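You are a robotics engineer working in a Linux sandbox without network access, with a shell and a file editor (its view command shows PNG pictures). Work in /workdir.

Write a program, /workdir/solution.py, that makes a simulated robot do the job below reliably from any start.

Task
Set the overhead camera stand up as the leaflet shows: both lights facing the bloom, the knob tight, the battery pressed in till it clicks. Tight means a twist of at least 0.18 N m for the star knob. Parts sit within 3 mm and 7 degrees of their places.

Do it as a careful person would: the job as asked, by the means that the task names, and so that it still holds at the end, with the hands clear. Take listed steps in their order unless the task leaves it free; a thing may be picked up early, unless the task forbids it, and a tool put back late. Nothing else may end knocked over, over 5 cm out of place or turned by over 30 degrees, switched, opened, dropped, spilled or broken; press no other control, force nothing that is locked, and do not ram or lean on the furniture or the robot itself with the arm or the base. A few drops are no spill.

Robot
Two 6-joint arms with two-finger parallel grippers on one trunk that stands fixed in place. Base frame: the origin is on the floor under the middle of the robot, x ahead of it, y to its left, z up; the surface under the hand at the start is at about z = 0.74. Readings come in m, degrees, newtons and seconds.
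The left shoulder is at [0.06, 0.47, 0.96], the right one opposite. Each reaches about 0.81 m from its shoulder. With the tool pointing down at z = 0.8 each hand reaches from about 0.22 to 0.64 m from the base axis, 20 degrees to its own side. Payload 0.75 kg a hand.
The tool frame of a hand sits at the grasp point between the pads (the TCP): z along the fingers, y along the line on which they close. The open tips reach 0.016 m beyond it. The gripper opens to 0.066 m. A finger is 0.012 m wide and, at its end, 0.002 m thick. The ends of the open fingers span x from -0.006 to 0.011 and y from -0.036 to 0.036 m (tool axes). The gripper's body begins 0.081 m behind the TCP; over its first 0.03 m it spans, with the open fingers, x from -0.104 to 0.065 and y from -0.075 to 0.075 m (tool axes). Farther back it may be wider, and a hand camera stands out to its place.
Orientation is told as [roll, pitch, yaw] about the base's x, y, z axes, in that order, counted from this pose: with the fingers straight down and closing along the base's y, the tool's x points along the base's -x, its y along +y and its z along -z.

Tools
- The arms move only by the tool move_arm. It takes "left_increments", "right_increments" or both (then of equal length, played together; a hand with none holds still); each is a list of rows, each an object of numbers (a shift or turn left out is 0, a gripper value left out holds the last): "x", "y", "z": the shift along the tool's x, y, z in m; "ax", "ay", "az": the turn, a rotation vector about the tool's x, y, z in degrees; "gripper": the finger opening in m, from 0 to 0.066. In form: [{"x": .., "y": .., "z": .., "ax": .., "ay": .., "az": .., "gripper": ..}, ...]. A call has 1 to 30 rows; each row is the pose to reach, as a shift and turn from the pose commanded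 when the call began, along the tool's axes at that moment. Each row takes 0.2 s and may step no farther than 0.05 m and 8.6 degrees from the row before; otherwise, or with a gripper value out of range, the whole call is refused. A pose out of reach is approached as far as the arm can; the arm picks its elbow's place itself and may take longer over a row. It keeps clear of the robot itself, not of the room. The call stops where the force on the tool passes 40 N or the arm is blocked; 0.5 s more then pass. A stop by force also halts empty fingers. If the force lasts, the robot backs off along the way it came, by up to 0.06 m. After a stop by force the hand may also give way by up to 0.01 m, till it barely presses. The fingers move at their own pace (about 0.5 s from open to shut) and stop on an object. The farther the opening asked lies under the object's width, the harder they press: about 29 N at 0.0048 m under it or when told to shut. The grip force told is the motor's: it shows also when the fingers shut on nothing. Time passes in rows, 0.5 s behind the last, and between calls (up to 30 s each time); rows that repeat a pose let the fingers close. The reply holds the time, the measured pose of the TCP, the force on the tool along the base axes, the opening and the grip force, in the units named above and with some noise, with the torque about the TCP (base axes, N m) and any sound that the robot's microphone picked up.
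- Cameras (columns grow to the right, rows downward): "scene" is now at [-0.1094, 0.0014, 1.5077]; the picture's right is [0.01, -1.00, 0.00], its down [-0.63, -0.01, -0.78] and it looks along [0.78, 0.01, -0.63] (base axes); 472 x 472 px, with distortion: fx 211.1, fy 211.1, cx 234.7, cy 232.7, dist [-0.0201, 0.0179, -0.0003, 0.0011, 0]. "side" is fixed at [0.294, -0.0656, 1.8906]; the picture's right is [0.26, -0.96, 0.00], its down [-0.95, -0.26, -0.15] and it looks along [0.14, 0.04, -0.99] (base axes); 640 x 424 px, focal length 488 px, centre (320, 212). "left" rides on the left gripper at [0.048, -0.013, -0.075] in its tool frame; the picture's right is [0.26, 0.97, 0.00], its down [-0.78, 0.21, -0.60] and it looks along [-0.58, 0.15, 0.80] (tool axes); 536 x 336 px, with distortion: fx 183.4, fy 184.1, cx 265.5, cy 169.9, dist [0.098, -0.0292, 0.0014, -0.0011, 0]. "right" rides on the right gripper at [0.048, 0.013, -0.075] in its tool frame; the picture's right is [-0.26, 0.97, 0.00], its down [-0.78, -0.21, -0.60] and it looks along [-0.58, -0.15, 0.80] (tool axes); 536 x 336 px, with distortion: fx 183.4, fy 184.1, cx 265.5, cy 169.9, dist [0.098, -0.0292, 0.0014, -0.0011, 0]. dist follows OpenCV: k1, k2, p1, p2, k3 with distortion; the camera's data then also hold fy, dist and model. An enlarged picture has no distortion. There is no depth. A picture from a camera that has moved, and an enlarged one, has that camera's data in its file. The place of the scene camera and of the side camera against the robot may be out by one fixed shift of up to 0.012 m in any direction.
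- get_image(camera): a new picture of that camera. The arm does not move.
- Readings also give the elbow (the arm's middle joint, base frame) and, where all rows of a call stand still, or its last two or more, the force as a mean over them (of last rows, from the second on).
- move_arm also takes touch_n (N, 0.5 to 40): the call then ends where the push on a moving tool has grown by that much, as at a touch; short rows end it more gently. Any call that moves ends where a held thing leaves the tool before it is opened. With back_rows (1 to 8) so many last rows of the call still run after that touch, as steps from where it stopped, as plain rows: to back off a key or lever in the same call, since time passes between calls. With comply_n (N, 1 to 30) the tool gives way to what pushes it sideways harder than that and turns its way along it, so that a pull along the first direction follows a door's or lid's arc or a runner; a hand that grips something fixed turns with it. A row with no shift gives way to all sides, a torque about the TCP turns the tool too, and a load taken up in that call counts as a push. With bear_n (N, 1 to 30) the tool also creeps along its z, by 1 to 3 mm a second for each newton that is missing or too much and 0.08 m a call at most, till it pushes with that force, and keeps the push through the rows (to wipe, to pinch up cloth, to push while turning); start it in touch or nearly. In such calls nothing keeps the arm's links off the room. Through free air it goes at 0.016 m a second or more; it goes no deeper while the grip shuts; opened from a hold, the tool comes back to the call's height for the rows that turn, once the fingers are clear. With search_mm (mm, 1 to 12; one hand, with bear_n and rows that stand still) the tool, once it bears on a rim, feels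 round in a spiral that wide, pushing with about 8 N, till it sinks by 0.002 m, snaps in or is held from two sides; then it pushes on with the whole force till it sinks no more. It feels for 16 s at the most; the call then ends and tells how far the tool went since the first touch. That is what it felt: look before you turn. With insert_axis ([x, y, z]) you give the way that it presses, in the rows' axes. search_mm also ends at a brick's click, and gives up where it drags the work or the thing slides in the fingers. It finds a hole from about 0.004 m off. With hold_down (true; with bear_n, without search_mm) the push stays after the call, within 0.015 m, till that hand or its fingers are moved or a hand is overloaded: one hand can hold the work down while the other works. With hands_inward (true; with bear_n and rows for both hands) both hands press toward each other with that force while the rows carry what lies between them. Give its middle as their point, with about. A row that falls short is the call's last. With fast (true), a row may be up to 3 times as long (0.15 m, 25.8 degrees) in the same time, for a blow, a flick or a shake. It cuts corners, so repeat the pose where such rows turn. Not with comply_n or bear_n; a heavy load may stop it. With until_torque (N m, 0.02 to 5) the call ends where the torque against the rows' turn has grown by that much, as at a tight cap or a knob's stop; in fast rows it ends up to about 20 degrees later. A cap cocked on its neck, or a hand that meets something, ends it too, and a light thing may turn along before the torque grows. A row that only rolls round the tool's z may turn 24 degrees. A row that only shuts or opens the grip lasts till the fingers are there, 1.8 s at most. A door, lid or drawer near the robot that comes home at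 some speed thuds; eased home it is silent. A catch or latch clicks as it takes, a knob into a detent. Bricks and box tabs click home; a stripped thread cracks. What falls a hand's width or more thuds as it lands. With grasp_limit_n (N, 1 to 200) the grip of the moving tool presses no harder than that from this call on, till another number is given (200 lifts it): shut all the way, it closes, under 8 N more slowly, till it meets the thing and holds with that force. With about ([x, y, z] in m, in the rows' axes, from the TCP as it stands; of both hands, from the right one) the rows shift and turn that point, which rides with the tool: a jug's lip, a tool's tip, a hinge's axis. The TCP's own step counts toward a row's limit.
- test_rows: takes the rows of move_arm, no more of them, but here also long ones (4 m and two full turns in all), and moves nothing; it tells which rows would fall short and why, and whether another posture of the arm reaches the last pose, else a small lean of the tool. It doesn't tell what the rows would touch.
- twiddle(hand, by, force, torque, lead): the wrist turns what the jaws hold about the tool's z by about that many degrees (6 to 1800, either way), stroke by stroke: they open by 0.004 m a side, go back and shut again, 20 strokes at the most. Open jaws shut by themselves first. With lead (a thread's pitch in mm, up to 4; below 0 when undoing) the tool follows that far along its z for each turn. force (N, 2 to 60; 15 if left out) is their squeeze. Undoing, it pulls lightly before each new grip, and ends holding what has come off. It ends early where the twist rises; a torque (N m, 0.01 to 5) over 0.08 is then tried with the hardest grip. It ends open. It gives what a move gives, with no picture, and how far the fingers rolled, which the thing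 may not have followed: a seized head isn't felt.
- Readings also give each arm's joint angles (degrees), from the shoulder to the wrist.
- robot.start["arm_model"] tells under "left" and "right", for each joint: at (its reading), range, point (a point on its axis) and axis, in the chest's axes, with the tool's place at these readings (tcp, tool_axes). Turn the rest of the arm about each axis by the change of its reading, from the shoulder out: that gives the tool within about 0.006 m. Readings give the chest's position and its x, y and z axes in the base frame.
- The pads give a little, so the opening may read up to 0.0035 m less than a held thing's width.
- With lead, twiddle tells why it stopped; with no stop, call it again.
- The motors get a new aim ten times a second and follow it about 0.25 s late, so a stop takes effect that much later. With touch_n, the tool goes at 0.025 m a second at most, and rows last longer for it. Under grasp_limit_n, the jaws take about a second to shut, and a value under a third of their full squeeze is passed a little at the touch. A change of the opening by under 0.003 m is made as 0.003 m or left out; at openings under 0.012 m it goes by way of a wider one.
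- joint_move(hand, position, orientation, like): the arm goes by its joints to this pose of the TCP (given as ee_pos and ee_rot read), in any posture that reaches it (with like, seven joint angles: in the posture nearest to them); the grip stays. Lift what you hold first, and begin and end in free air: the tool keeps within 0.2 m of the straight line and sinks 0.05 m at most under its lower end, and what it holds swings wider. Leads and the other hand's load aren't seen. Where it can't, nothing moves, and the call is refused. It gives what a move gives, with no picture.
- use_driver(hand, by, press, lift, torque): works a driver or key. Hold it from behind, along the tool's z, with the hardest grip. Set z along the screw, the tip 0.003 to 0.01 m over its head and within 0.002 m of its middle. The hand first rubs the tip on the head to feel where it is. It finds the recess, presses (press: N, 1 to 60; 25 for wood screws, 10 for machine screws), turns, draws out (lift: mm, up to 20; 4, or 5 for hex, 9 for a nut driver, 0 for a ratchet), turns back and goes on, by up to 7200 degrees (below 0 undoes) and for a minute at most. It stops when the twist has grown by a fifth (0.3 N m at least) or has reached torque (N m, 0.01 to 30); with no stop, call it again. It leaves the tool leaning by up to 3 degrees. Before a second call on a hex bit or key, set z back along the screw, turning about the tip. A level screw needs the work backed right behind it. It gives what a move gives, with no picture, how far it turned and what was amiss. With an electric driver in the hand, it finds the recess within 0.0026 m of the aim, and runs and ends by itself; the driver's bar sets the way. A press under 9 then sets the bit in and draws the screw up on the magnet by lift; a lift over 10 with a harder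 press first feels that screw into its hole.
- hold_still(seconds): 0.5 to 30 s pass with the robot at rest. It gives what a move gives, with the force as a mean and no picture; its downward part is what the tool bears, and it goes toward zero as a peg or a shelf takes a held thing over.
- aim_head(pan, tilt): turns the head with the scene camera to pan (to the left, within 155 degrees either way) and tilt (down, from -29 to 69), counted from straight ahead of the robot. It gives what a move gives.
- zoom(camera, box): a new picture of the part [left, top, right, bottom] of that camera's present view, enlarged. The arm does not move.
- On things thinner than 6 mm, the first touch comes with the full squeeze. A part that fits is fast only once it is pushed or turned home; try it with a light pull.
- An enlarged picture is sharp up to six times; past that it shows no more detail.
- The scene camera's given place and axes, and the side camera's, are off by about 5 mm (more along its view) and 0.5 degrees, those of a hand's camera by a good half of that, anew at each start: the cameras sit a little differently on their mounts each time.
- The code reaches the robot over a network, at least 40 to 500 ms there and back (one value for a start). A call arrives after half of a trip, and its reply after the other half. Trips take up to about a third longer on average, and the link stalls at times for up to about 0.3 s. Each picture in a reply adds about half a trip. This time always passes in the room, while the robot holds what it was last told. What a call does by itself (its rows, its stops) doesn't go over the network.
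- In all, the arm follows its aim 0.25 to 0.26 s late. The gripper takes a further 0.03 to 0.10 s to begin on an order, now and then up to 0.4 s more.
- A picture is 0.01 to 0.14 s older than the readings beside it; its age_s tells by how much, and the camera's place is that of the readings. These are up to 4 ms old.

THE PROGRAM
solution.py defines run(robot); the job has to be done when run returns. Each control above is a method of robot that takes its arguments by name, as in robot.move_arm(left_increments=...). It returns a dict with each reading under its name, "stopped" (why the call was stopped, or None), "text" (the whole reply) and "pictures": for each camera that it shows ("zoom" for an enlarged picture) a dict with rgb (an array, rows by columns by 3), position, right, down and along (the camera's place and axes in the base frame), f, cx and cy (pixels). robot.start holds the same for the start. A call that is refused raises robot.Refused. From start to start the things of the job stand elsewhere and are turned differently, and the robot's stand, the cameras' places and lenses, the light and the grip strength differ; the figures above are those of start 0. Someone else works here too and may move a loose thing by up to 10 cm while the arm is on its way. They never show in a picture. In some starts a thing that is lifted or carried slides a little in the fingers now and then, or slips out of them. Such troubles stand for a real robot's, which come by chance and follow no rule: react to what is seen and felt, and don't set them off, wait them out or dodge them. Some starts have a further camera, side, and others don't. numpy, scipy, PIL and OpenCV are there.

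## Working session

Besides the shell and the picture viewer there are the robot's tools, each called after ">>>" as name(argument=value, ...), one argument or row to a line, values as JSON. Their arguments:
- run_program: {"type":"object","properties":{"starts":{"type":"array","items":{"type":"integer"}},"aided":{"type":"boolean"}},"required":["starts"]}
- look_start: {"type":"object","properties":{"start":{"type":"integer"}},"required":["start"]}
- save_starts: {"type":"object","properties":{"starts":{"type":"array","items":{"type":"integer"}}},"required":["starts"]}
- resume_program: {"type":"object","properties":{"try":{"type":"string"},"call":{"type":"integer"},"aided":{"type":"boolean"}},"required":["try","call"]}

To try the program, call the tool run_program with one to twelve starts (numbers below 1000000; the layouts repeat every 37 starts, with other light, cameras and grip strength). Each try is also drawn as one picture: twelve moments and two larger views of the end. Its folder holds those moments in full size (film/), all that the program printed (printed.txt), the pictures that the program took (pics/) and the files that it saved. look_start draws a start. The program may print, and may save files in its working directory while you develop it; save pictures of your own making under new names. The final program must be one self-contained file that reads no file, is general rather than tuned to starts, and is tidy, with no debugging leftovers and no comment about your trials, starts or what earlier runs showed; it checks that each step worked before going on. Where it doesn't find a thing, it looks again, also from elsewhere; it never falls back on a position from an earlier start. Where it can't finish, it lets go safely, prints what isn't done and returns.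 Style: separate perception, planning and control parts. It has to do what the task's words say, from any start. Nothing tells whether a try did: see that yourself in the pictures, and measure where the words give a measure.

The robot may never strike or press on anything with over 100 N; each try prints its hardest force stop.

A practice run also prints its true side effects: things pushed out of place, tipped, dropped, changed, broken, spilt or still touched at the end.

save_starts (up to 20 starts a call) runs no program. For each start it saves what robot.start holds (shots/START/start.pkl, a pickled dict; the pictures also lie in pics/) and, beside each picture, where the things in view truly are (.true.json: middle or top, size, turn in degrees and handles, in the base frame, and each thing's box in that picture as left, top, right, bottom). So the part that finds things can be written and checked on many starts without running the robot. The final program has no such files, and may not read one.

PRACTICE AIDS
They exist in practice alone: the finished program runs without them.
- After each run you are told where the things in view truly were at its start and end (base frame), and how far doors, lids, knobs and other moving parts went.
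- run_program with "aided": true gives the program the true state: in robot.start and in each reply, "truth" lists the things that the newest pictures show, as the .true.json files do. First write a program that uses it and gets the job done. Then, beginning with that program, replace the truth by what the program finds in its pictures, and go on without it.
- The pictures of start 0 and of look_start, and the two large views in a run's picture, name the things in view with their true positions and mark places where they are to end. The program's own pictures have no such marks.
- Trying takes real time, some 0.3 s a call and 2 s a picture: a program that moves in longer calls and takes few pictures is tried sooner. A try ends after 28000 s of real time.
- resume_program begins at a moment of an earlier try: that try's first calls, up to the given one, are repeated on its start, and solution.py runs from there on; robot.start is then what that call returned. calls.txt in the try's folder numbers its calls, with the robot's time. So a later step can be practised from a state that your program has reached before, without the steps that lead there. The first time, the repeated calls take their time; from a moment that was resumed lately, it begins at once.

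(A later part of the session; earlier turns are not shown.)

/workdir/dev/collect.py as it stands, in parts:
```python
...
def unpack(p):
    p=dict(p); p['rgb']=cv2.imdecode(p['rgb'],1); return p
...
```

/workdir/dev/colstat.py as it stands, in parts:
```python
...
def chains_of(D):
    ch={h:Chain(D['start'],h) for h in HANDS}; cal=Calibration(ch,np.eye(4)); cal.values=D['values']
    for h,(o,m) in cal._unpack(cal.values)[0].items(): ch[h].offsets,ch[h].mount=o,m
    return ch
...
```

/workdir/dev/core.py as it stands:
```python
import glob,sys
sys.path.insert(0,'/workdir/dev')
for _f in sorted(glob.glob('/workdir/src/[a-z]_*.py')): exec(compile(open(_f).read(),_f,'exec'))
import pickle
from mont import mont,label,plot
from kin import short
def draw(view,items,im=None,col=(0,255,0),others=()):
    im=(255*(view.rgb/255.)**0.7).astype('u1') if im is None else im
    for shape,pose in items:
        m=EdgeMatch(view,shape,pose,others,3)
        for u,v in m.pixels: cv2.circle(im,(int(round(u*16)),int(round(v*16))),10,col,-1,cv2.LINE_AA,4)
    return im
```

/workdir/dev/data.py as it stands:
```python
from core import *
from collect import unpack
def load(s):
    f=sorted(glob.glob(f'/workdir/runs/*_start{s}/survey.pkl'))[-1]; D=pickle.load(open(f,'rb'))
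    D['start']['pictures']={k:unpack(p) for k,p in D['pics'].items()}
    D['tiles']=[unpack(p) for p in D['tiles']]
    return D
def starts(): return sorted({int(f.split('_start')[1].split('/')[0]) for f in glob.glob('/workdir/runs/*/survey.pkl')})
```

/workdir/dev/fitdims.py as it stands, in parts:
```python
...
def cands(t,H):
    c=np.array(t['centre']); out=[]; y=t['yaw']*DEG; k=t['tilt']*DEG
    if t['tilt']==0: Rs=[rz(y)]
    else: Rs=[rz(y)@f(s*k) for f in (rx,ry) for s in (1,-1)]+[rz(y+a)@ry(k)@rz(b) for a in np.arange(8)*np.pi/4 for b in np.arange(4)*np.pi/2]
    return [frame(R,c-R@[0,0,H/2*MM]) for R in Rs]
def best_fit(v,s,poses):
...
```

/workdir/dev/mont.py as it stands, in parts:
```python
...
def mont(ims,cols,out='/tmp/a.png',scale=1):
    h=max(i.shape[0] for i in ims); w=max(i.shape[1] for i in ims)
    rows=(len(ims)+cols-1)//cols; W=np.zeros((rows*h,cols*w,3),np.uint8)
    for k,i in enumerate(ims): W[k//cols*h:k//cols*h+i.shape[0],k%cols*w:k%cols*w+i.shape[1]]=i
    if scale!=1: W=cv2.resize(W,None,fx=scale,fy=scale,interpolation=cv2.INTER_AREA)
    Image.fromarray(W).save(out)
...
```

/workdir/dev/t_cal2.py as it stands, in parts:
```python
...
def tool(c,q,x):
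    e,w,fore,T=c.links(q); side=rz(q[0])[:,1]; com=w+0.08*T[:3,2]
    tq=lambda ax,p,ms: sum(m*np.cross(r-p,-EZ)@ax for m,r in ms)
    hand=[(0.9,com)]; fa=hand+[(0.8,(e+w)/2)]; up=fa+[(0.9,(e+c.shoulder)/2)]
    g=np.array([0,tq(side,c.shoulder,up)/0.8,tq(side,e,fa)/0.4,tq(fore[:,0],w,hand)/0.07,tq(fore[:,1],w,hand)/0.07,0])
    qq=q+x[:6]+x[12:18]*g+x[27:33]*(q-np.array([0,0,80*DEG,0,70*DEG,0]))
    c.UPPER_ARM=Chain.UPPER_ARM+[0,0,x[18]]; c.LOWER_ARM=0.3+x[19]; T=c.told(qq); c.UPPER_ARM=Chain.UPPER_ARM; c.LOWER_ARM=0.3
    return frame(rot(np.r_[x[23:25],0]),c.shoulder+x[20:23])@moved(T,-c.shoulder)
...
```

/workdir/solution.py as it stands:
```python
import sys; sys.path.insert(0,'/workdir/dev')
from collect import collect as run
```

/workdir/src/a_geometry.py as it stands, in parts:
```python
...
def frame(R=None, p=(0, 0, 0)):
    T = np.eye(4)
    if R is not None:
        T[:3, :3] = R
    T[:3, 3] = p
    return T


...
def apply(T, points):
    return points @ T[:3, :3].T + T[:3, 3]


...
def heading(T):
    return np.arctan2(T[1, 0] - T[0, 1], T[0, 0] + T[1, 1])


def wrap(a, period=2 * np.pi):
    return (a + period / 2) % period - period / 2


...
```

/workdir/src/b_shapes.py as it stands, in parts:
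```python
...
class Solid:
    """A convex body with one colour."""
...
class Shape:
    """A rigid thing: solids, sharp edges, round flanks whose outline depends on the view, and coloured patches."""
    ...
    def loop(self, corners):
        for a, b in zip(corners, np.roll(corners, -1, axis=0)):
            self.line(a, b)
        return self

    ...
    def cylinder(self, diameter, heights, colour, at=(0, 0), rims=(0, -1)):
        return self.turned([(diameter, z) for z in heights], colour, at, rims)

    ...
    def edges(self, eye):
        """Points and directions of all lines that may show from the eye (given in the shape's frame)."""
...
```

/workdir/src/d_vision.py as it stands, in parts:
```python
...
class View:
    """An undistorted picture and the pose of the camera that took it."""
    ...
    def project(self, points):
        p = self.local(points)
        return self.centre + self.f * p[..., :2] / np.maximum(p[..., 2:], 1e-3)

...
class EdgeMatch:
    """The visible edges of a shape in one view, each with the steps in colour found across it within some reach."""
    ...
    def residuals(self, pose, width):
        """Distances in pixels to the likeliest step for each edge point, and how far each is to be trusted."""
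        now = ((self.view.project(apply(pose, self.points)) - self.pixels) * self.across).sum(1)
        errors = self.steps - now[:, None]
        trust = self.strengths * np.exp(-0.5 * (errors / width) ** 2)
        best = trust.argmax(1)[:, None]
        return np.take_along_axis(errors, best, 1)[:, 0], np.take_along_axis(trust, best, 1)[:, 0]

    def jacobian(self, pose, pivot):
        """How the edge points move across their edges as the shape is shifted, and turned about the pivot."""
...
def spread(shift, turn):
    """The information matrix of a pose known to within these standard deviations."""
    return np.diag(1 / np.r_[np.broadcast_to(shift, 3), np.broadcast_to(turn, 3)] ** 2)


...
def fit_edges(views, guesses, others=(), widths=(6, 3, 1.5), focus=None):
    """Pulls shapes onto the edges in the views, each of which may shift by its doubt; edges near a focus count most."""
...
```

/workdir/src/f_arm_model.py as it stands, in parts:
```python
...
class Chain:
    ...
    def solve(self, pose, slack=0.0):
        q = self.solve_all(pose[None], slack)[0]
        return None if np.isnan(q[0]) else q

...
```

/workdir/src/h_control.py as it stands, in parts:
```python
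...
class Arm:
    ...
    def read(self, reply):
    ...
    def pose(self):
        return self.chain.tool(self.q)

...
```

View /tmp/a.png

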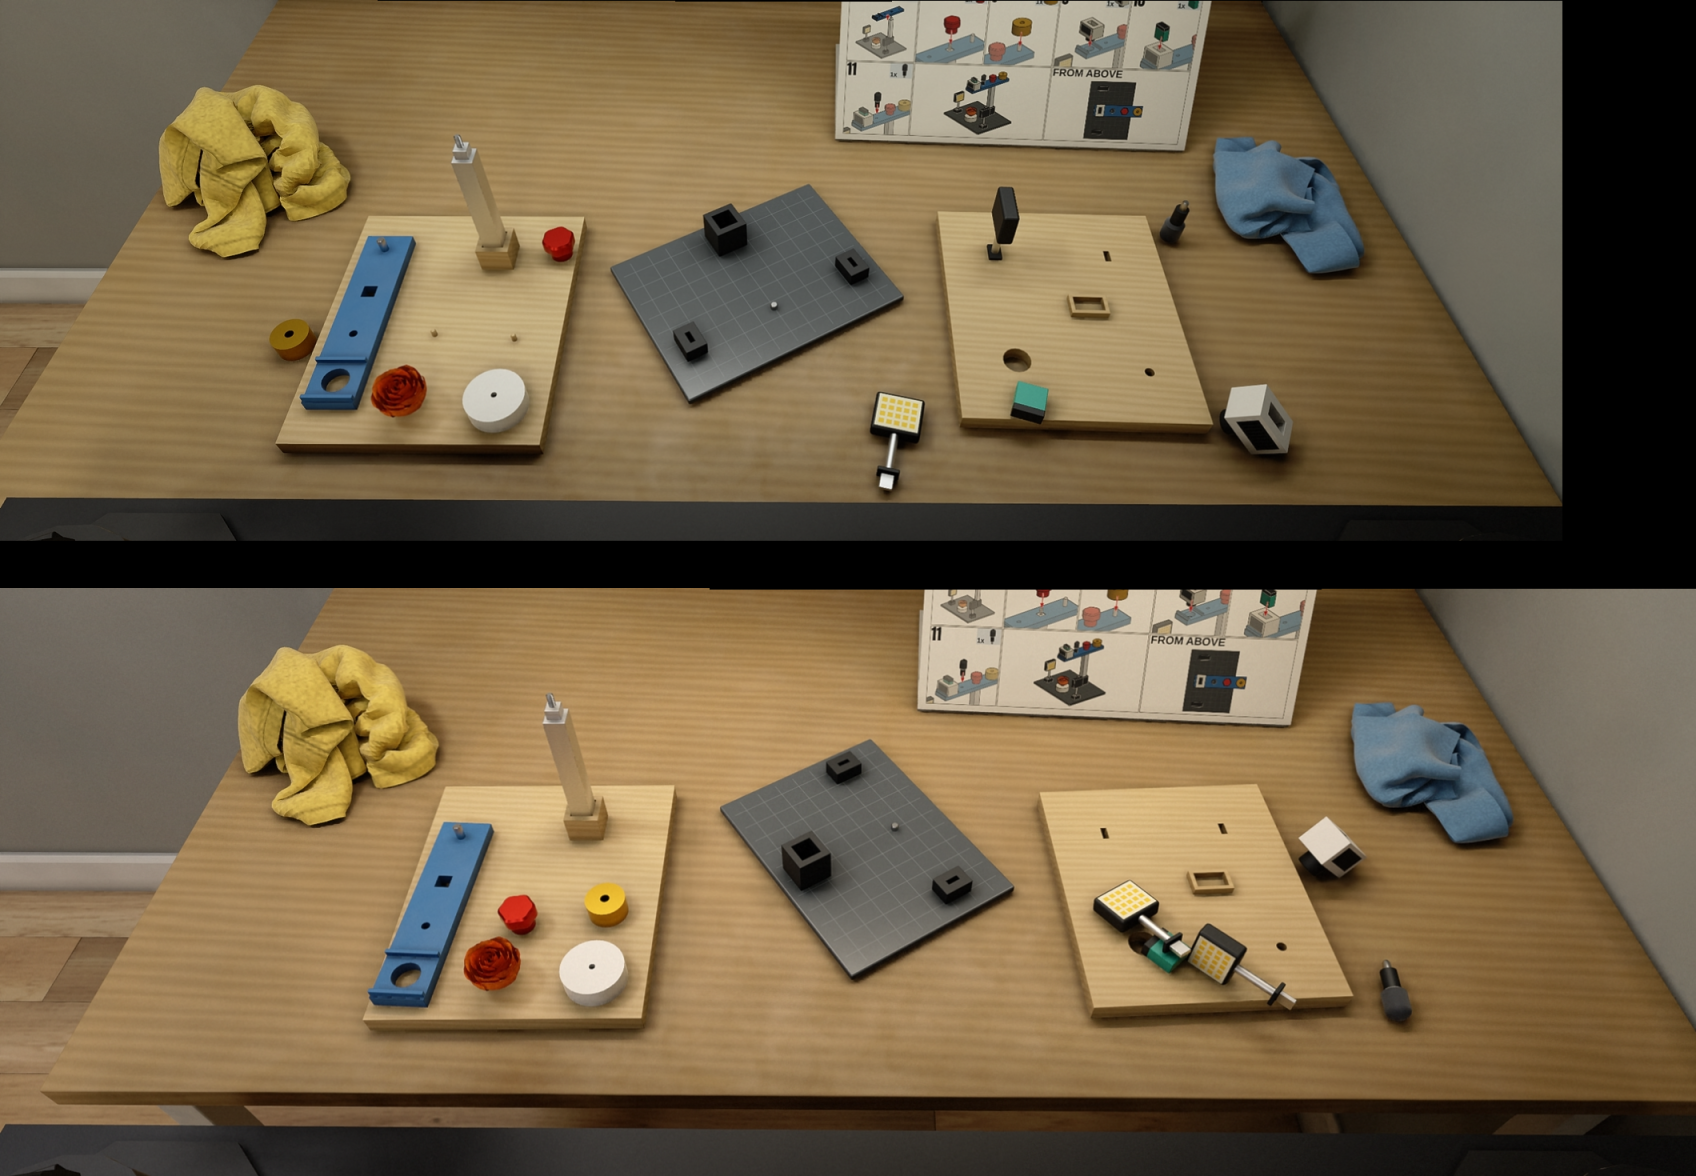

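```bash
cd /workdir && ls runs/015_start9 && tail -5 runs/015_start9/calls.txt | cut -c1-250; tail -12 runs/015_start9/log.txt | cut -c1-330; cd dev; python3 -c "
from data import *
ims=[]
for s in starts():
    D=load(s)
    for i,h,q,p,_ in D['looks']:
        if short[D['truth'][i]['name']]=='knob':
            im=unpack(p)['rgb']; F=im.astype('f4'); m=((F[...,0]>2.2*F[...,1])&(F[...,2]>0.7*F[...,1])&(F[...,0]>50)).astype('u1')
            n,l,st,c=cv2.connectedComponentsWithStats(m); k=1+st[1:,4].argmax(); x,y=c[k].astype(int); x=np.clip(x,70,466); y=np.clip(y,70,266)
            ims.append(cv2.resize((255*(im[y-70:y+70,x-70:x+70]/255.)**0.7).astype('u1'),(224,224),interpolation=cv2.INTER_CUBIC))
mont(ims[:21],7)
"
```

```text
calls.txt
film
film.png
log.pkl
log.txt
m.png
pics
printed.txt
s4.pkl
solution.py
363 543.6 s move_arm
364 545.0 s move_arm
365 550.6 s move_arm
366 551.6 s move_arm
367 551.7 s get_image
   72.30376794138562 1.9978626536460307 ([0.354, 0.047, 0.925], -51.0, 0, [0.912, 0.939], 0)
more t 535.6 [354.42  46.35 938.2 ] F [-0.8  2.8 -0.2] T [-0.12 -0.21  0.39] gap 0.0298 | None |  | 
   73.48373616920613 2.3178944258255116 ([0.354, 0.047, 0.925], -53.0, 0, [0.912, 0.939], 0)
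more t 537.3 [354.51  46.35 938.2 ] F [-2.4  1.9  0.7] T [-0.11 -0.21  0.43] gap 0.0298 | None |  | 
   75.09489862228807 2.206731972743569 ([0.354, 0.047, 0.925], -54.0, 0, [0.912, 0.939], 0)
more t 539.0 [354.51  46.35 938.2 ] F [ 2.  -3.8  0.9] T [-0.04 -0.11  0.46] gap 0.0298 | None |  | 
   76.3883870166815 2.413243578350131 ([0.354, 0.047, 0.925], -56.0, 0, [0.912, 0.939], 0)
resync [-0.03 -0.1   0.17 -0.04 -0.08  2.41] [ 0.03 -0.03  0.05 -0.09 -0.06  0.24]
  jm t 540.6 [354.52  46.34 938.22] F [-0.3  1.5  7.1] T [-0.01  0.    0.08] gap 0.0298 | None |  | 
open t 542.0 [354.32  46.43 935.33] F [-0.5  0.8  2.5] T [0.03 0.03 0.03] gap 0.0559 | None |  | 
saved s4 calls 121
[{'name': 'microphone', 'centre': [0.389, -0.124, 0.769], 'size': [0.021, 0.021, 0.06], 'yaw': -89.0, 'tilt': 91, 'foot_top_z': [0.753, 0.784]}, {'name': 'star knob', 'centre': [0.353, 0.047, 0.925], 'size': [0.032, 0.032, 0.027], 'yaw': -55.0, 'tilt': 0, 'foot_top_z': [0.912, 0.939]}, {'name': 'camera battery', 'centre': [0.494
```

View /tmp/a.png

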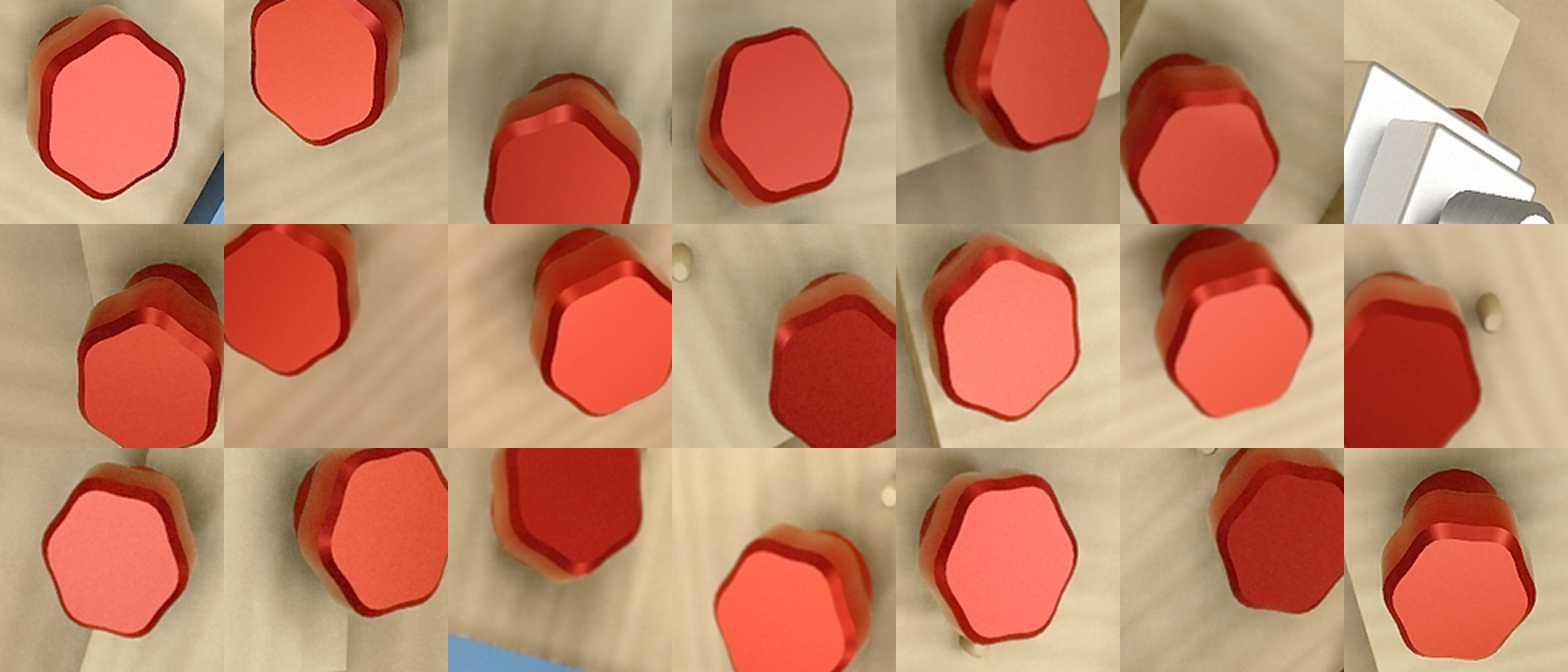

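```bash
cd /workdir && cat runs/015_start9/solution.py | cut -c1-260; grep -n "stroke\|^  *[0-9-]" runs/015_start9/log.txt | cut -c1-200 | head -24; python3 -c "
import pickle
_,L=pickle.load(open('runs/015_start9/log.pkl','rb'))
print(set(k for l in L for k in l[3]))
print(set(str(l[3].get('stopped')) for l in L))
for l in L:
    if l[3].get('stopped'): print(l[3]['text'][:330]); break
"
```

```text
import sys; sys.path.insert(0,'/workdir/dev')
from exp import *
def run(robot):
    robot=Rec(robot); out={}; x=X(robot,'/workdir/runs/013_start9/s3.pkl')
    try: go(x,out)
    finally:
        robot.save(out)
        if x.pics: mont(x.pics,6,'m.png',0.55)
def go(x,out):
    L,Rr=x.arms['left'],x.arms['right']; L.read(x.robot.start); L.opening=0; x.resync('left')
    def roll(deg,step,**k):
        n=int(np.ceil(abs(deg)/step)); rows=[{'az':deg*(i+1)/n,'gripper':L.opening} for i in range(n)]
        L.read(x.robot.move_arm(left_increments=rows,**k))
        if L.reply['stopped']: L.aim=L.q.copy()
        else: L.aim=L.aim+deg*DEG*np.eye(6)[5]
    def tr(): t=x.truth('knob'); return t['centre'],t['yaw'],t['tilt'],t['foot_top_z'],x.truth('boom')['tilt']
    for i in range(8):
        L.grip(0.046); roll(-60*int((L.q[5]/DEG+170)/60),23); L.grip(0,12); x.note('left','shut')
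        roll(300,15,until_torque=0.12); x.note('left','turn'); x.P(L.q[5]/DEG,tr())
        if L.reply['stopped']: break
    L.grip(0,200)
    for i in range(14):
        roll(1.5,0.5); x.note('left','more'); x.P('  ',L.q[5]/DEG,(L.aim[5]-L.q[5])/DEG,tr())
        if abs(L.torque[2])>0.45: break
    x.snap('tw',L.pose[:3,3],'left'); x.release('left',0.04); x.over('left',park['left'],1.1); x.save('s4'); x.P(x.robot.get_image(camera='side')['truth'][-3:])
25:   62.89906815742593 0.9025624376057486 ([0.353, 0.047, 0.925], -42.0, 0, [0.912, 0.939], 0)
27:   64.61998367268845 0.6816469223432278 ([0.353, 0.047, 0.925], -44.0, 0, [0.912, 0.939], 0)
29:   65.71295575612315 1.0886748389085168 ([0.353, 0.047, 0.925], -45.0, 0, [0.912, 0.939], 0)
31:   66.6199440858643 1.681686509167363 ([0.353, 0.047, 0.925], -46.0, 0, [0.912, 0.939], 0)
33:   67.79585210003121 2.00577849500045 ([0.354, 0.047, 0.925], -47.0, 0, [0.912, 0.939], 0)
35:   69.38759928093286 1.914031314098788 ([0.354, 0.047, 0.925], -49.0, 0, [0.912, 0.939], 0)
37:   70.59177216718014 2.2098584278515117 ([0.354, 0.047, 0.925], -50.0, 0, [0.912, 0.939], 0)
39:   72.30376794138562 1.9978626536460307 ([0.354, 0.047, 0.925], -51.0, 0, [0.912, 0.939], 0)
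41:   73.48373616920613 2.3178944258255116 ([0.354, 0.047, 0.925], -53.0, 0, [0.912, 0.939], 0)
43:   75.09489862228807 2.206731972743569 ([0.354, 0.047, 0.925], -54.0, 0, [0.912, 0.939], 0)
45:   76.3883870166815 2.413243578350131 ([0.354, 0.047, 0.925], -56.0, 0, [0.912, 0.939], 0)
{"left joints allow a turn about the tool's z of", 'left_elbow', 'chest axes', 'left_mean force', 't', 'right_torque', 'left_joint angles', 'right_grip_force', 'stopped', 'text', 'right_ee_rot', 'stopped in row 17 (left hand)', '5.99 times; it has an f, cx and cy of its own', 'head pan, tilt', 'taken', 'pictures', 'right_finger_gap', 'left_grip_force', 'left_ee_pos', 'left_force', '2.02 times; it has an f, cx and cy of its own', 'right_ee_pos', 'right_elbow', 'right_force', 'right_mean force', 'left_torque', 'right_joint angles', 'left_finger_gap', 'left_ee_rot', 'chest position'}
{'stopped in row 17 (left hand): the torque grew by the amount asked; the commanded pose is now the measured one', 'None'}
t: 519.2
left_ee_pos: [0.3559, 0.0448, 0.936]
left_ee_rot: [0.8, 4.4, -119.5]
left_force: [2.6, -4.9, 1.8]
left_torque: [0.19, 0.11, -0.12]
left_finger_gap: 0.0305
left_grip_force: 11.0
left_joint angles: [56.8, 35.9, 0.0, 60.4, -4.3, 85.0, -62.3]
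left_elbow: [0.1829, 0.282, 1.168]
right_ee_pos: [0.2457, -0.4875, 1.1513]
right_e
```

```bash
cd /workdir/dev && cat >> param_models.py <<'EOF'
def P_knob(p):
    s=Shape(1.5).cylinder(p['nd'],(0,p['h0']),'red',rims=(0,))
    t=np.arange(24)*np.pi/12; out=np.c_[np.cos(t),np.sin(t)]; r=(p['r']+p['a']*np.cos(6*t))[:,None]
    rings=[np.c_[out*(r-b),np.full(24,z)] for b,z in ((p['b0'],p['h0']),(0,p['h0']+1),(0,p['h1']),(p['b'],p['H']))]
    s.solids.append(Solid(np.vstack(rings)*MM,'red'))
    for k in rings[1:]: s.loop(k)
    for o in out[::4]: s.flanks.append(np.array([*(o*(p['r']+p['a']-6)),6,p['h0']+1,6,p['h1']])*MM)
    return s
D_knob=dict(nd=24,h0=14,h1=25.7,H=27,r=15.5,a=0.6,b=1.2,b0=1)
EOF
cat > t_knob.py <<'EOF'
from data import *
import fitdims
from fitdims import *
from colstat import chains_of
F=fitdims.P_knob; p=dict(fitdims.D_knob); s=F(p); obs=[]
for st in starts():
    D=load(st); ch=chains_of(D)
    for i,h,q,pic,_ in D['looks']:
        t=D['truth'][i]
        if short[t['name']]!='knob': continue
        v=View.of(unpack(pic)); v.pose=ch[h].tool(q)@ch[h].mount; C=cands(t,27)[:5]
        f=best_fit(v,s,[c@frame(rz(a)) for c in C for a in (0,np.pi/6)])
        if f and f.support>0.4: obs.append([v,f.pose,t,0])
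free=[k for k in p if k not in('H','b0')]
for w in (3,2,2,1.5,1.5,1.2,1.2):
    s=F(p); A=np.eye(len(free))*0.3; b=np.zeros(len(free)); S2=[F({**p,k:p[k]+1e-3}) for k in free]
    for o in obs:
        v=copy.copy(o[0]); v.doubt=0; f,=fit_edges([v],[Fit(s,o[1],spread(2*MM,5*DEG))],widths=(w,)); o[1]=f.pose; o[3]=f.support
        m=EdgeMatch(v,s,f.pose,(),2.5*w); e,tr=m.residuals(f.pose,w); J=m.jacobian(f.pose,f.pose[:3,3]); eye=apply(inv(f.pose),v.eye); p0,_=s.edges(eye)
        idx=[np.argmin(norm(p0-q,axis=1)) for q in m.points]; K=[]
        for s2 in S2:
            p1,_=s2.edges(eye); K.append(np.zeros(len(idx)) if len(p1)!=len(p0) else ((v.project(apply(f.pose,p1[idx]))-m.pixels)*m.across).sum(1)/1e-3)
        K=np.array(K).T; K[np.abs(K)>50]=0; K2=K-J@np.linalg.solve((J.T*tr)@J+spread(0.3*MM,1*DEG),(J.T*tr)@K); A+=(K2.T*tr)@K2; b+=(K2.T*tr)@e
    for k,x in zip(free,np.linalg.solve(A,b)): p[k]+=x
print(len(obs),np.mean([o[3] for o in obs]),{k:round(v,2) for k,v in p.items()})
print([round(wrap(heading(o[1])/DEG-o[2]['yaw'],60)) for o in obs if o[2]['tilt']==0])
ims=[]
for o in sorted(obs,key=lambda o:-o[2]['tilt'])[:7]:
    x,y=np.clip(o[0].project(apply(o[1],np.array([0,0,0.014]))).astype(int),90,[446,246]); ims.append(cv2.resize(draw(o[0],[(s,o[1])])[y-90:y+90,x-90:x+90],(220,220)))
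mont(ims,7)
EOF
python3 t_knob.py
```

```text
Traceback (most recent call last):
  File "/workdir/dev/t_knob.py", line 12, in <module>
    f=best_fit(v,s,[c@frame(rz(a)) for c in C for a in (0,np.pi/6)])
  File "/workdir/dev/fitdims.py", line 30, in best_fit
    return max((fit1(v,s,P,(8,5,3,2,1.5)) for _,P in best[:4]),key=lambda f:f.support)
  File "/workdir/dev/fitdims.py", line 30, in <genexpr>
    return max((fit1(v,s,P,(8,5,3,2,1.5)) for _,P in best[:4]),key=lambda f:f.support)
                ~~~~^^^^^^^^^^^^^^^^^^^^^
  File "/workdir/dev/fitdims.py", line 5, in fit1
    v=copy.copy(v); v.doubt=0; return fit_edges([v],[Fit(s,P)],widths=w)[0]
                                      ~~~~~~~~~^^^^^^^^^^^^^^^^^^^^^^^^^
  File "/workdir/src/d_vision.py", line 200, in fit_edges
    pivot = apply(poses[0], guesses[0].shape.middle) if focus is None else focus
                            ^^^^^^^^^^^^^^^^^^^^^^^
AttributeError: 'Shape' object has no attribute 'middle'
```

```bash
cd /workdir/dev && python3 - <<'EOF'
s=open('param_models.py').read()
s=s.replace("""6,p['h1']])*MM)
    return s""","""6,p['h1']])*MM)
    s.middle=np.array([0,0,0.0135]); return s""")
open('param_models.py','w').write(s)
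EOF
python3 t_knob.py
```

```text
22 0.8204828483993264 {'nd': np.float64(24.07), 'h0': np.float64(11.92), 'h1': np.float64(23.97), 'H': 27, 'r': np.float64(15.65), 'a': np.float64(0.78), 'b': np.float64(1.6), 'b0': 1}
[30, 30, 28, 29, -30, -29, -29, 30, 29, 30, 29, 29, 29, 30, -30, -29, -30, 30, -29, -29, 29, 29]
```

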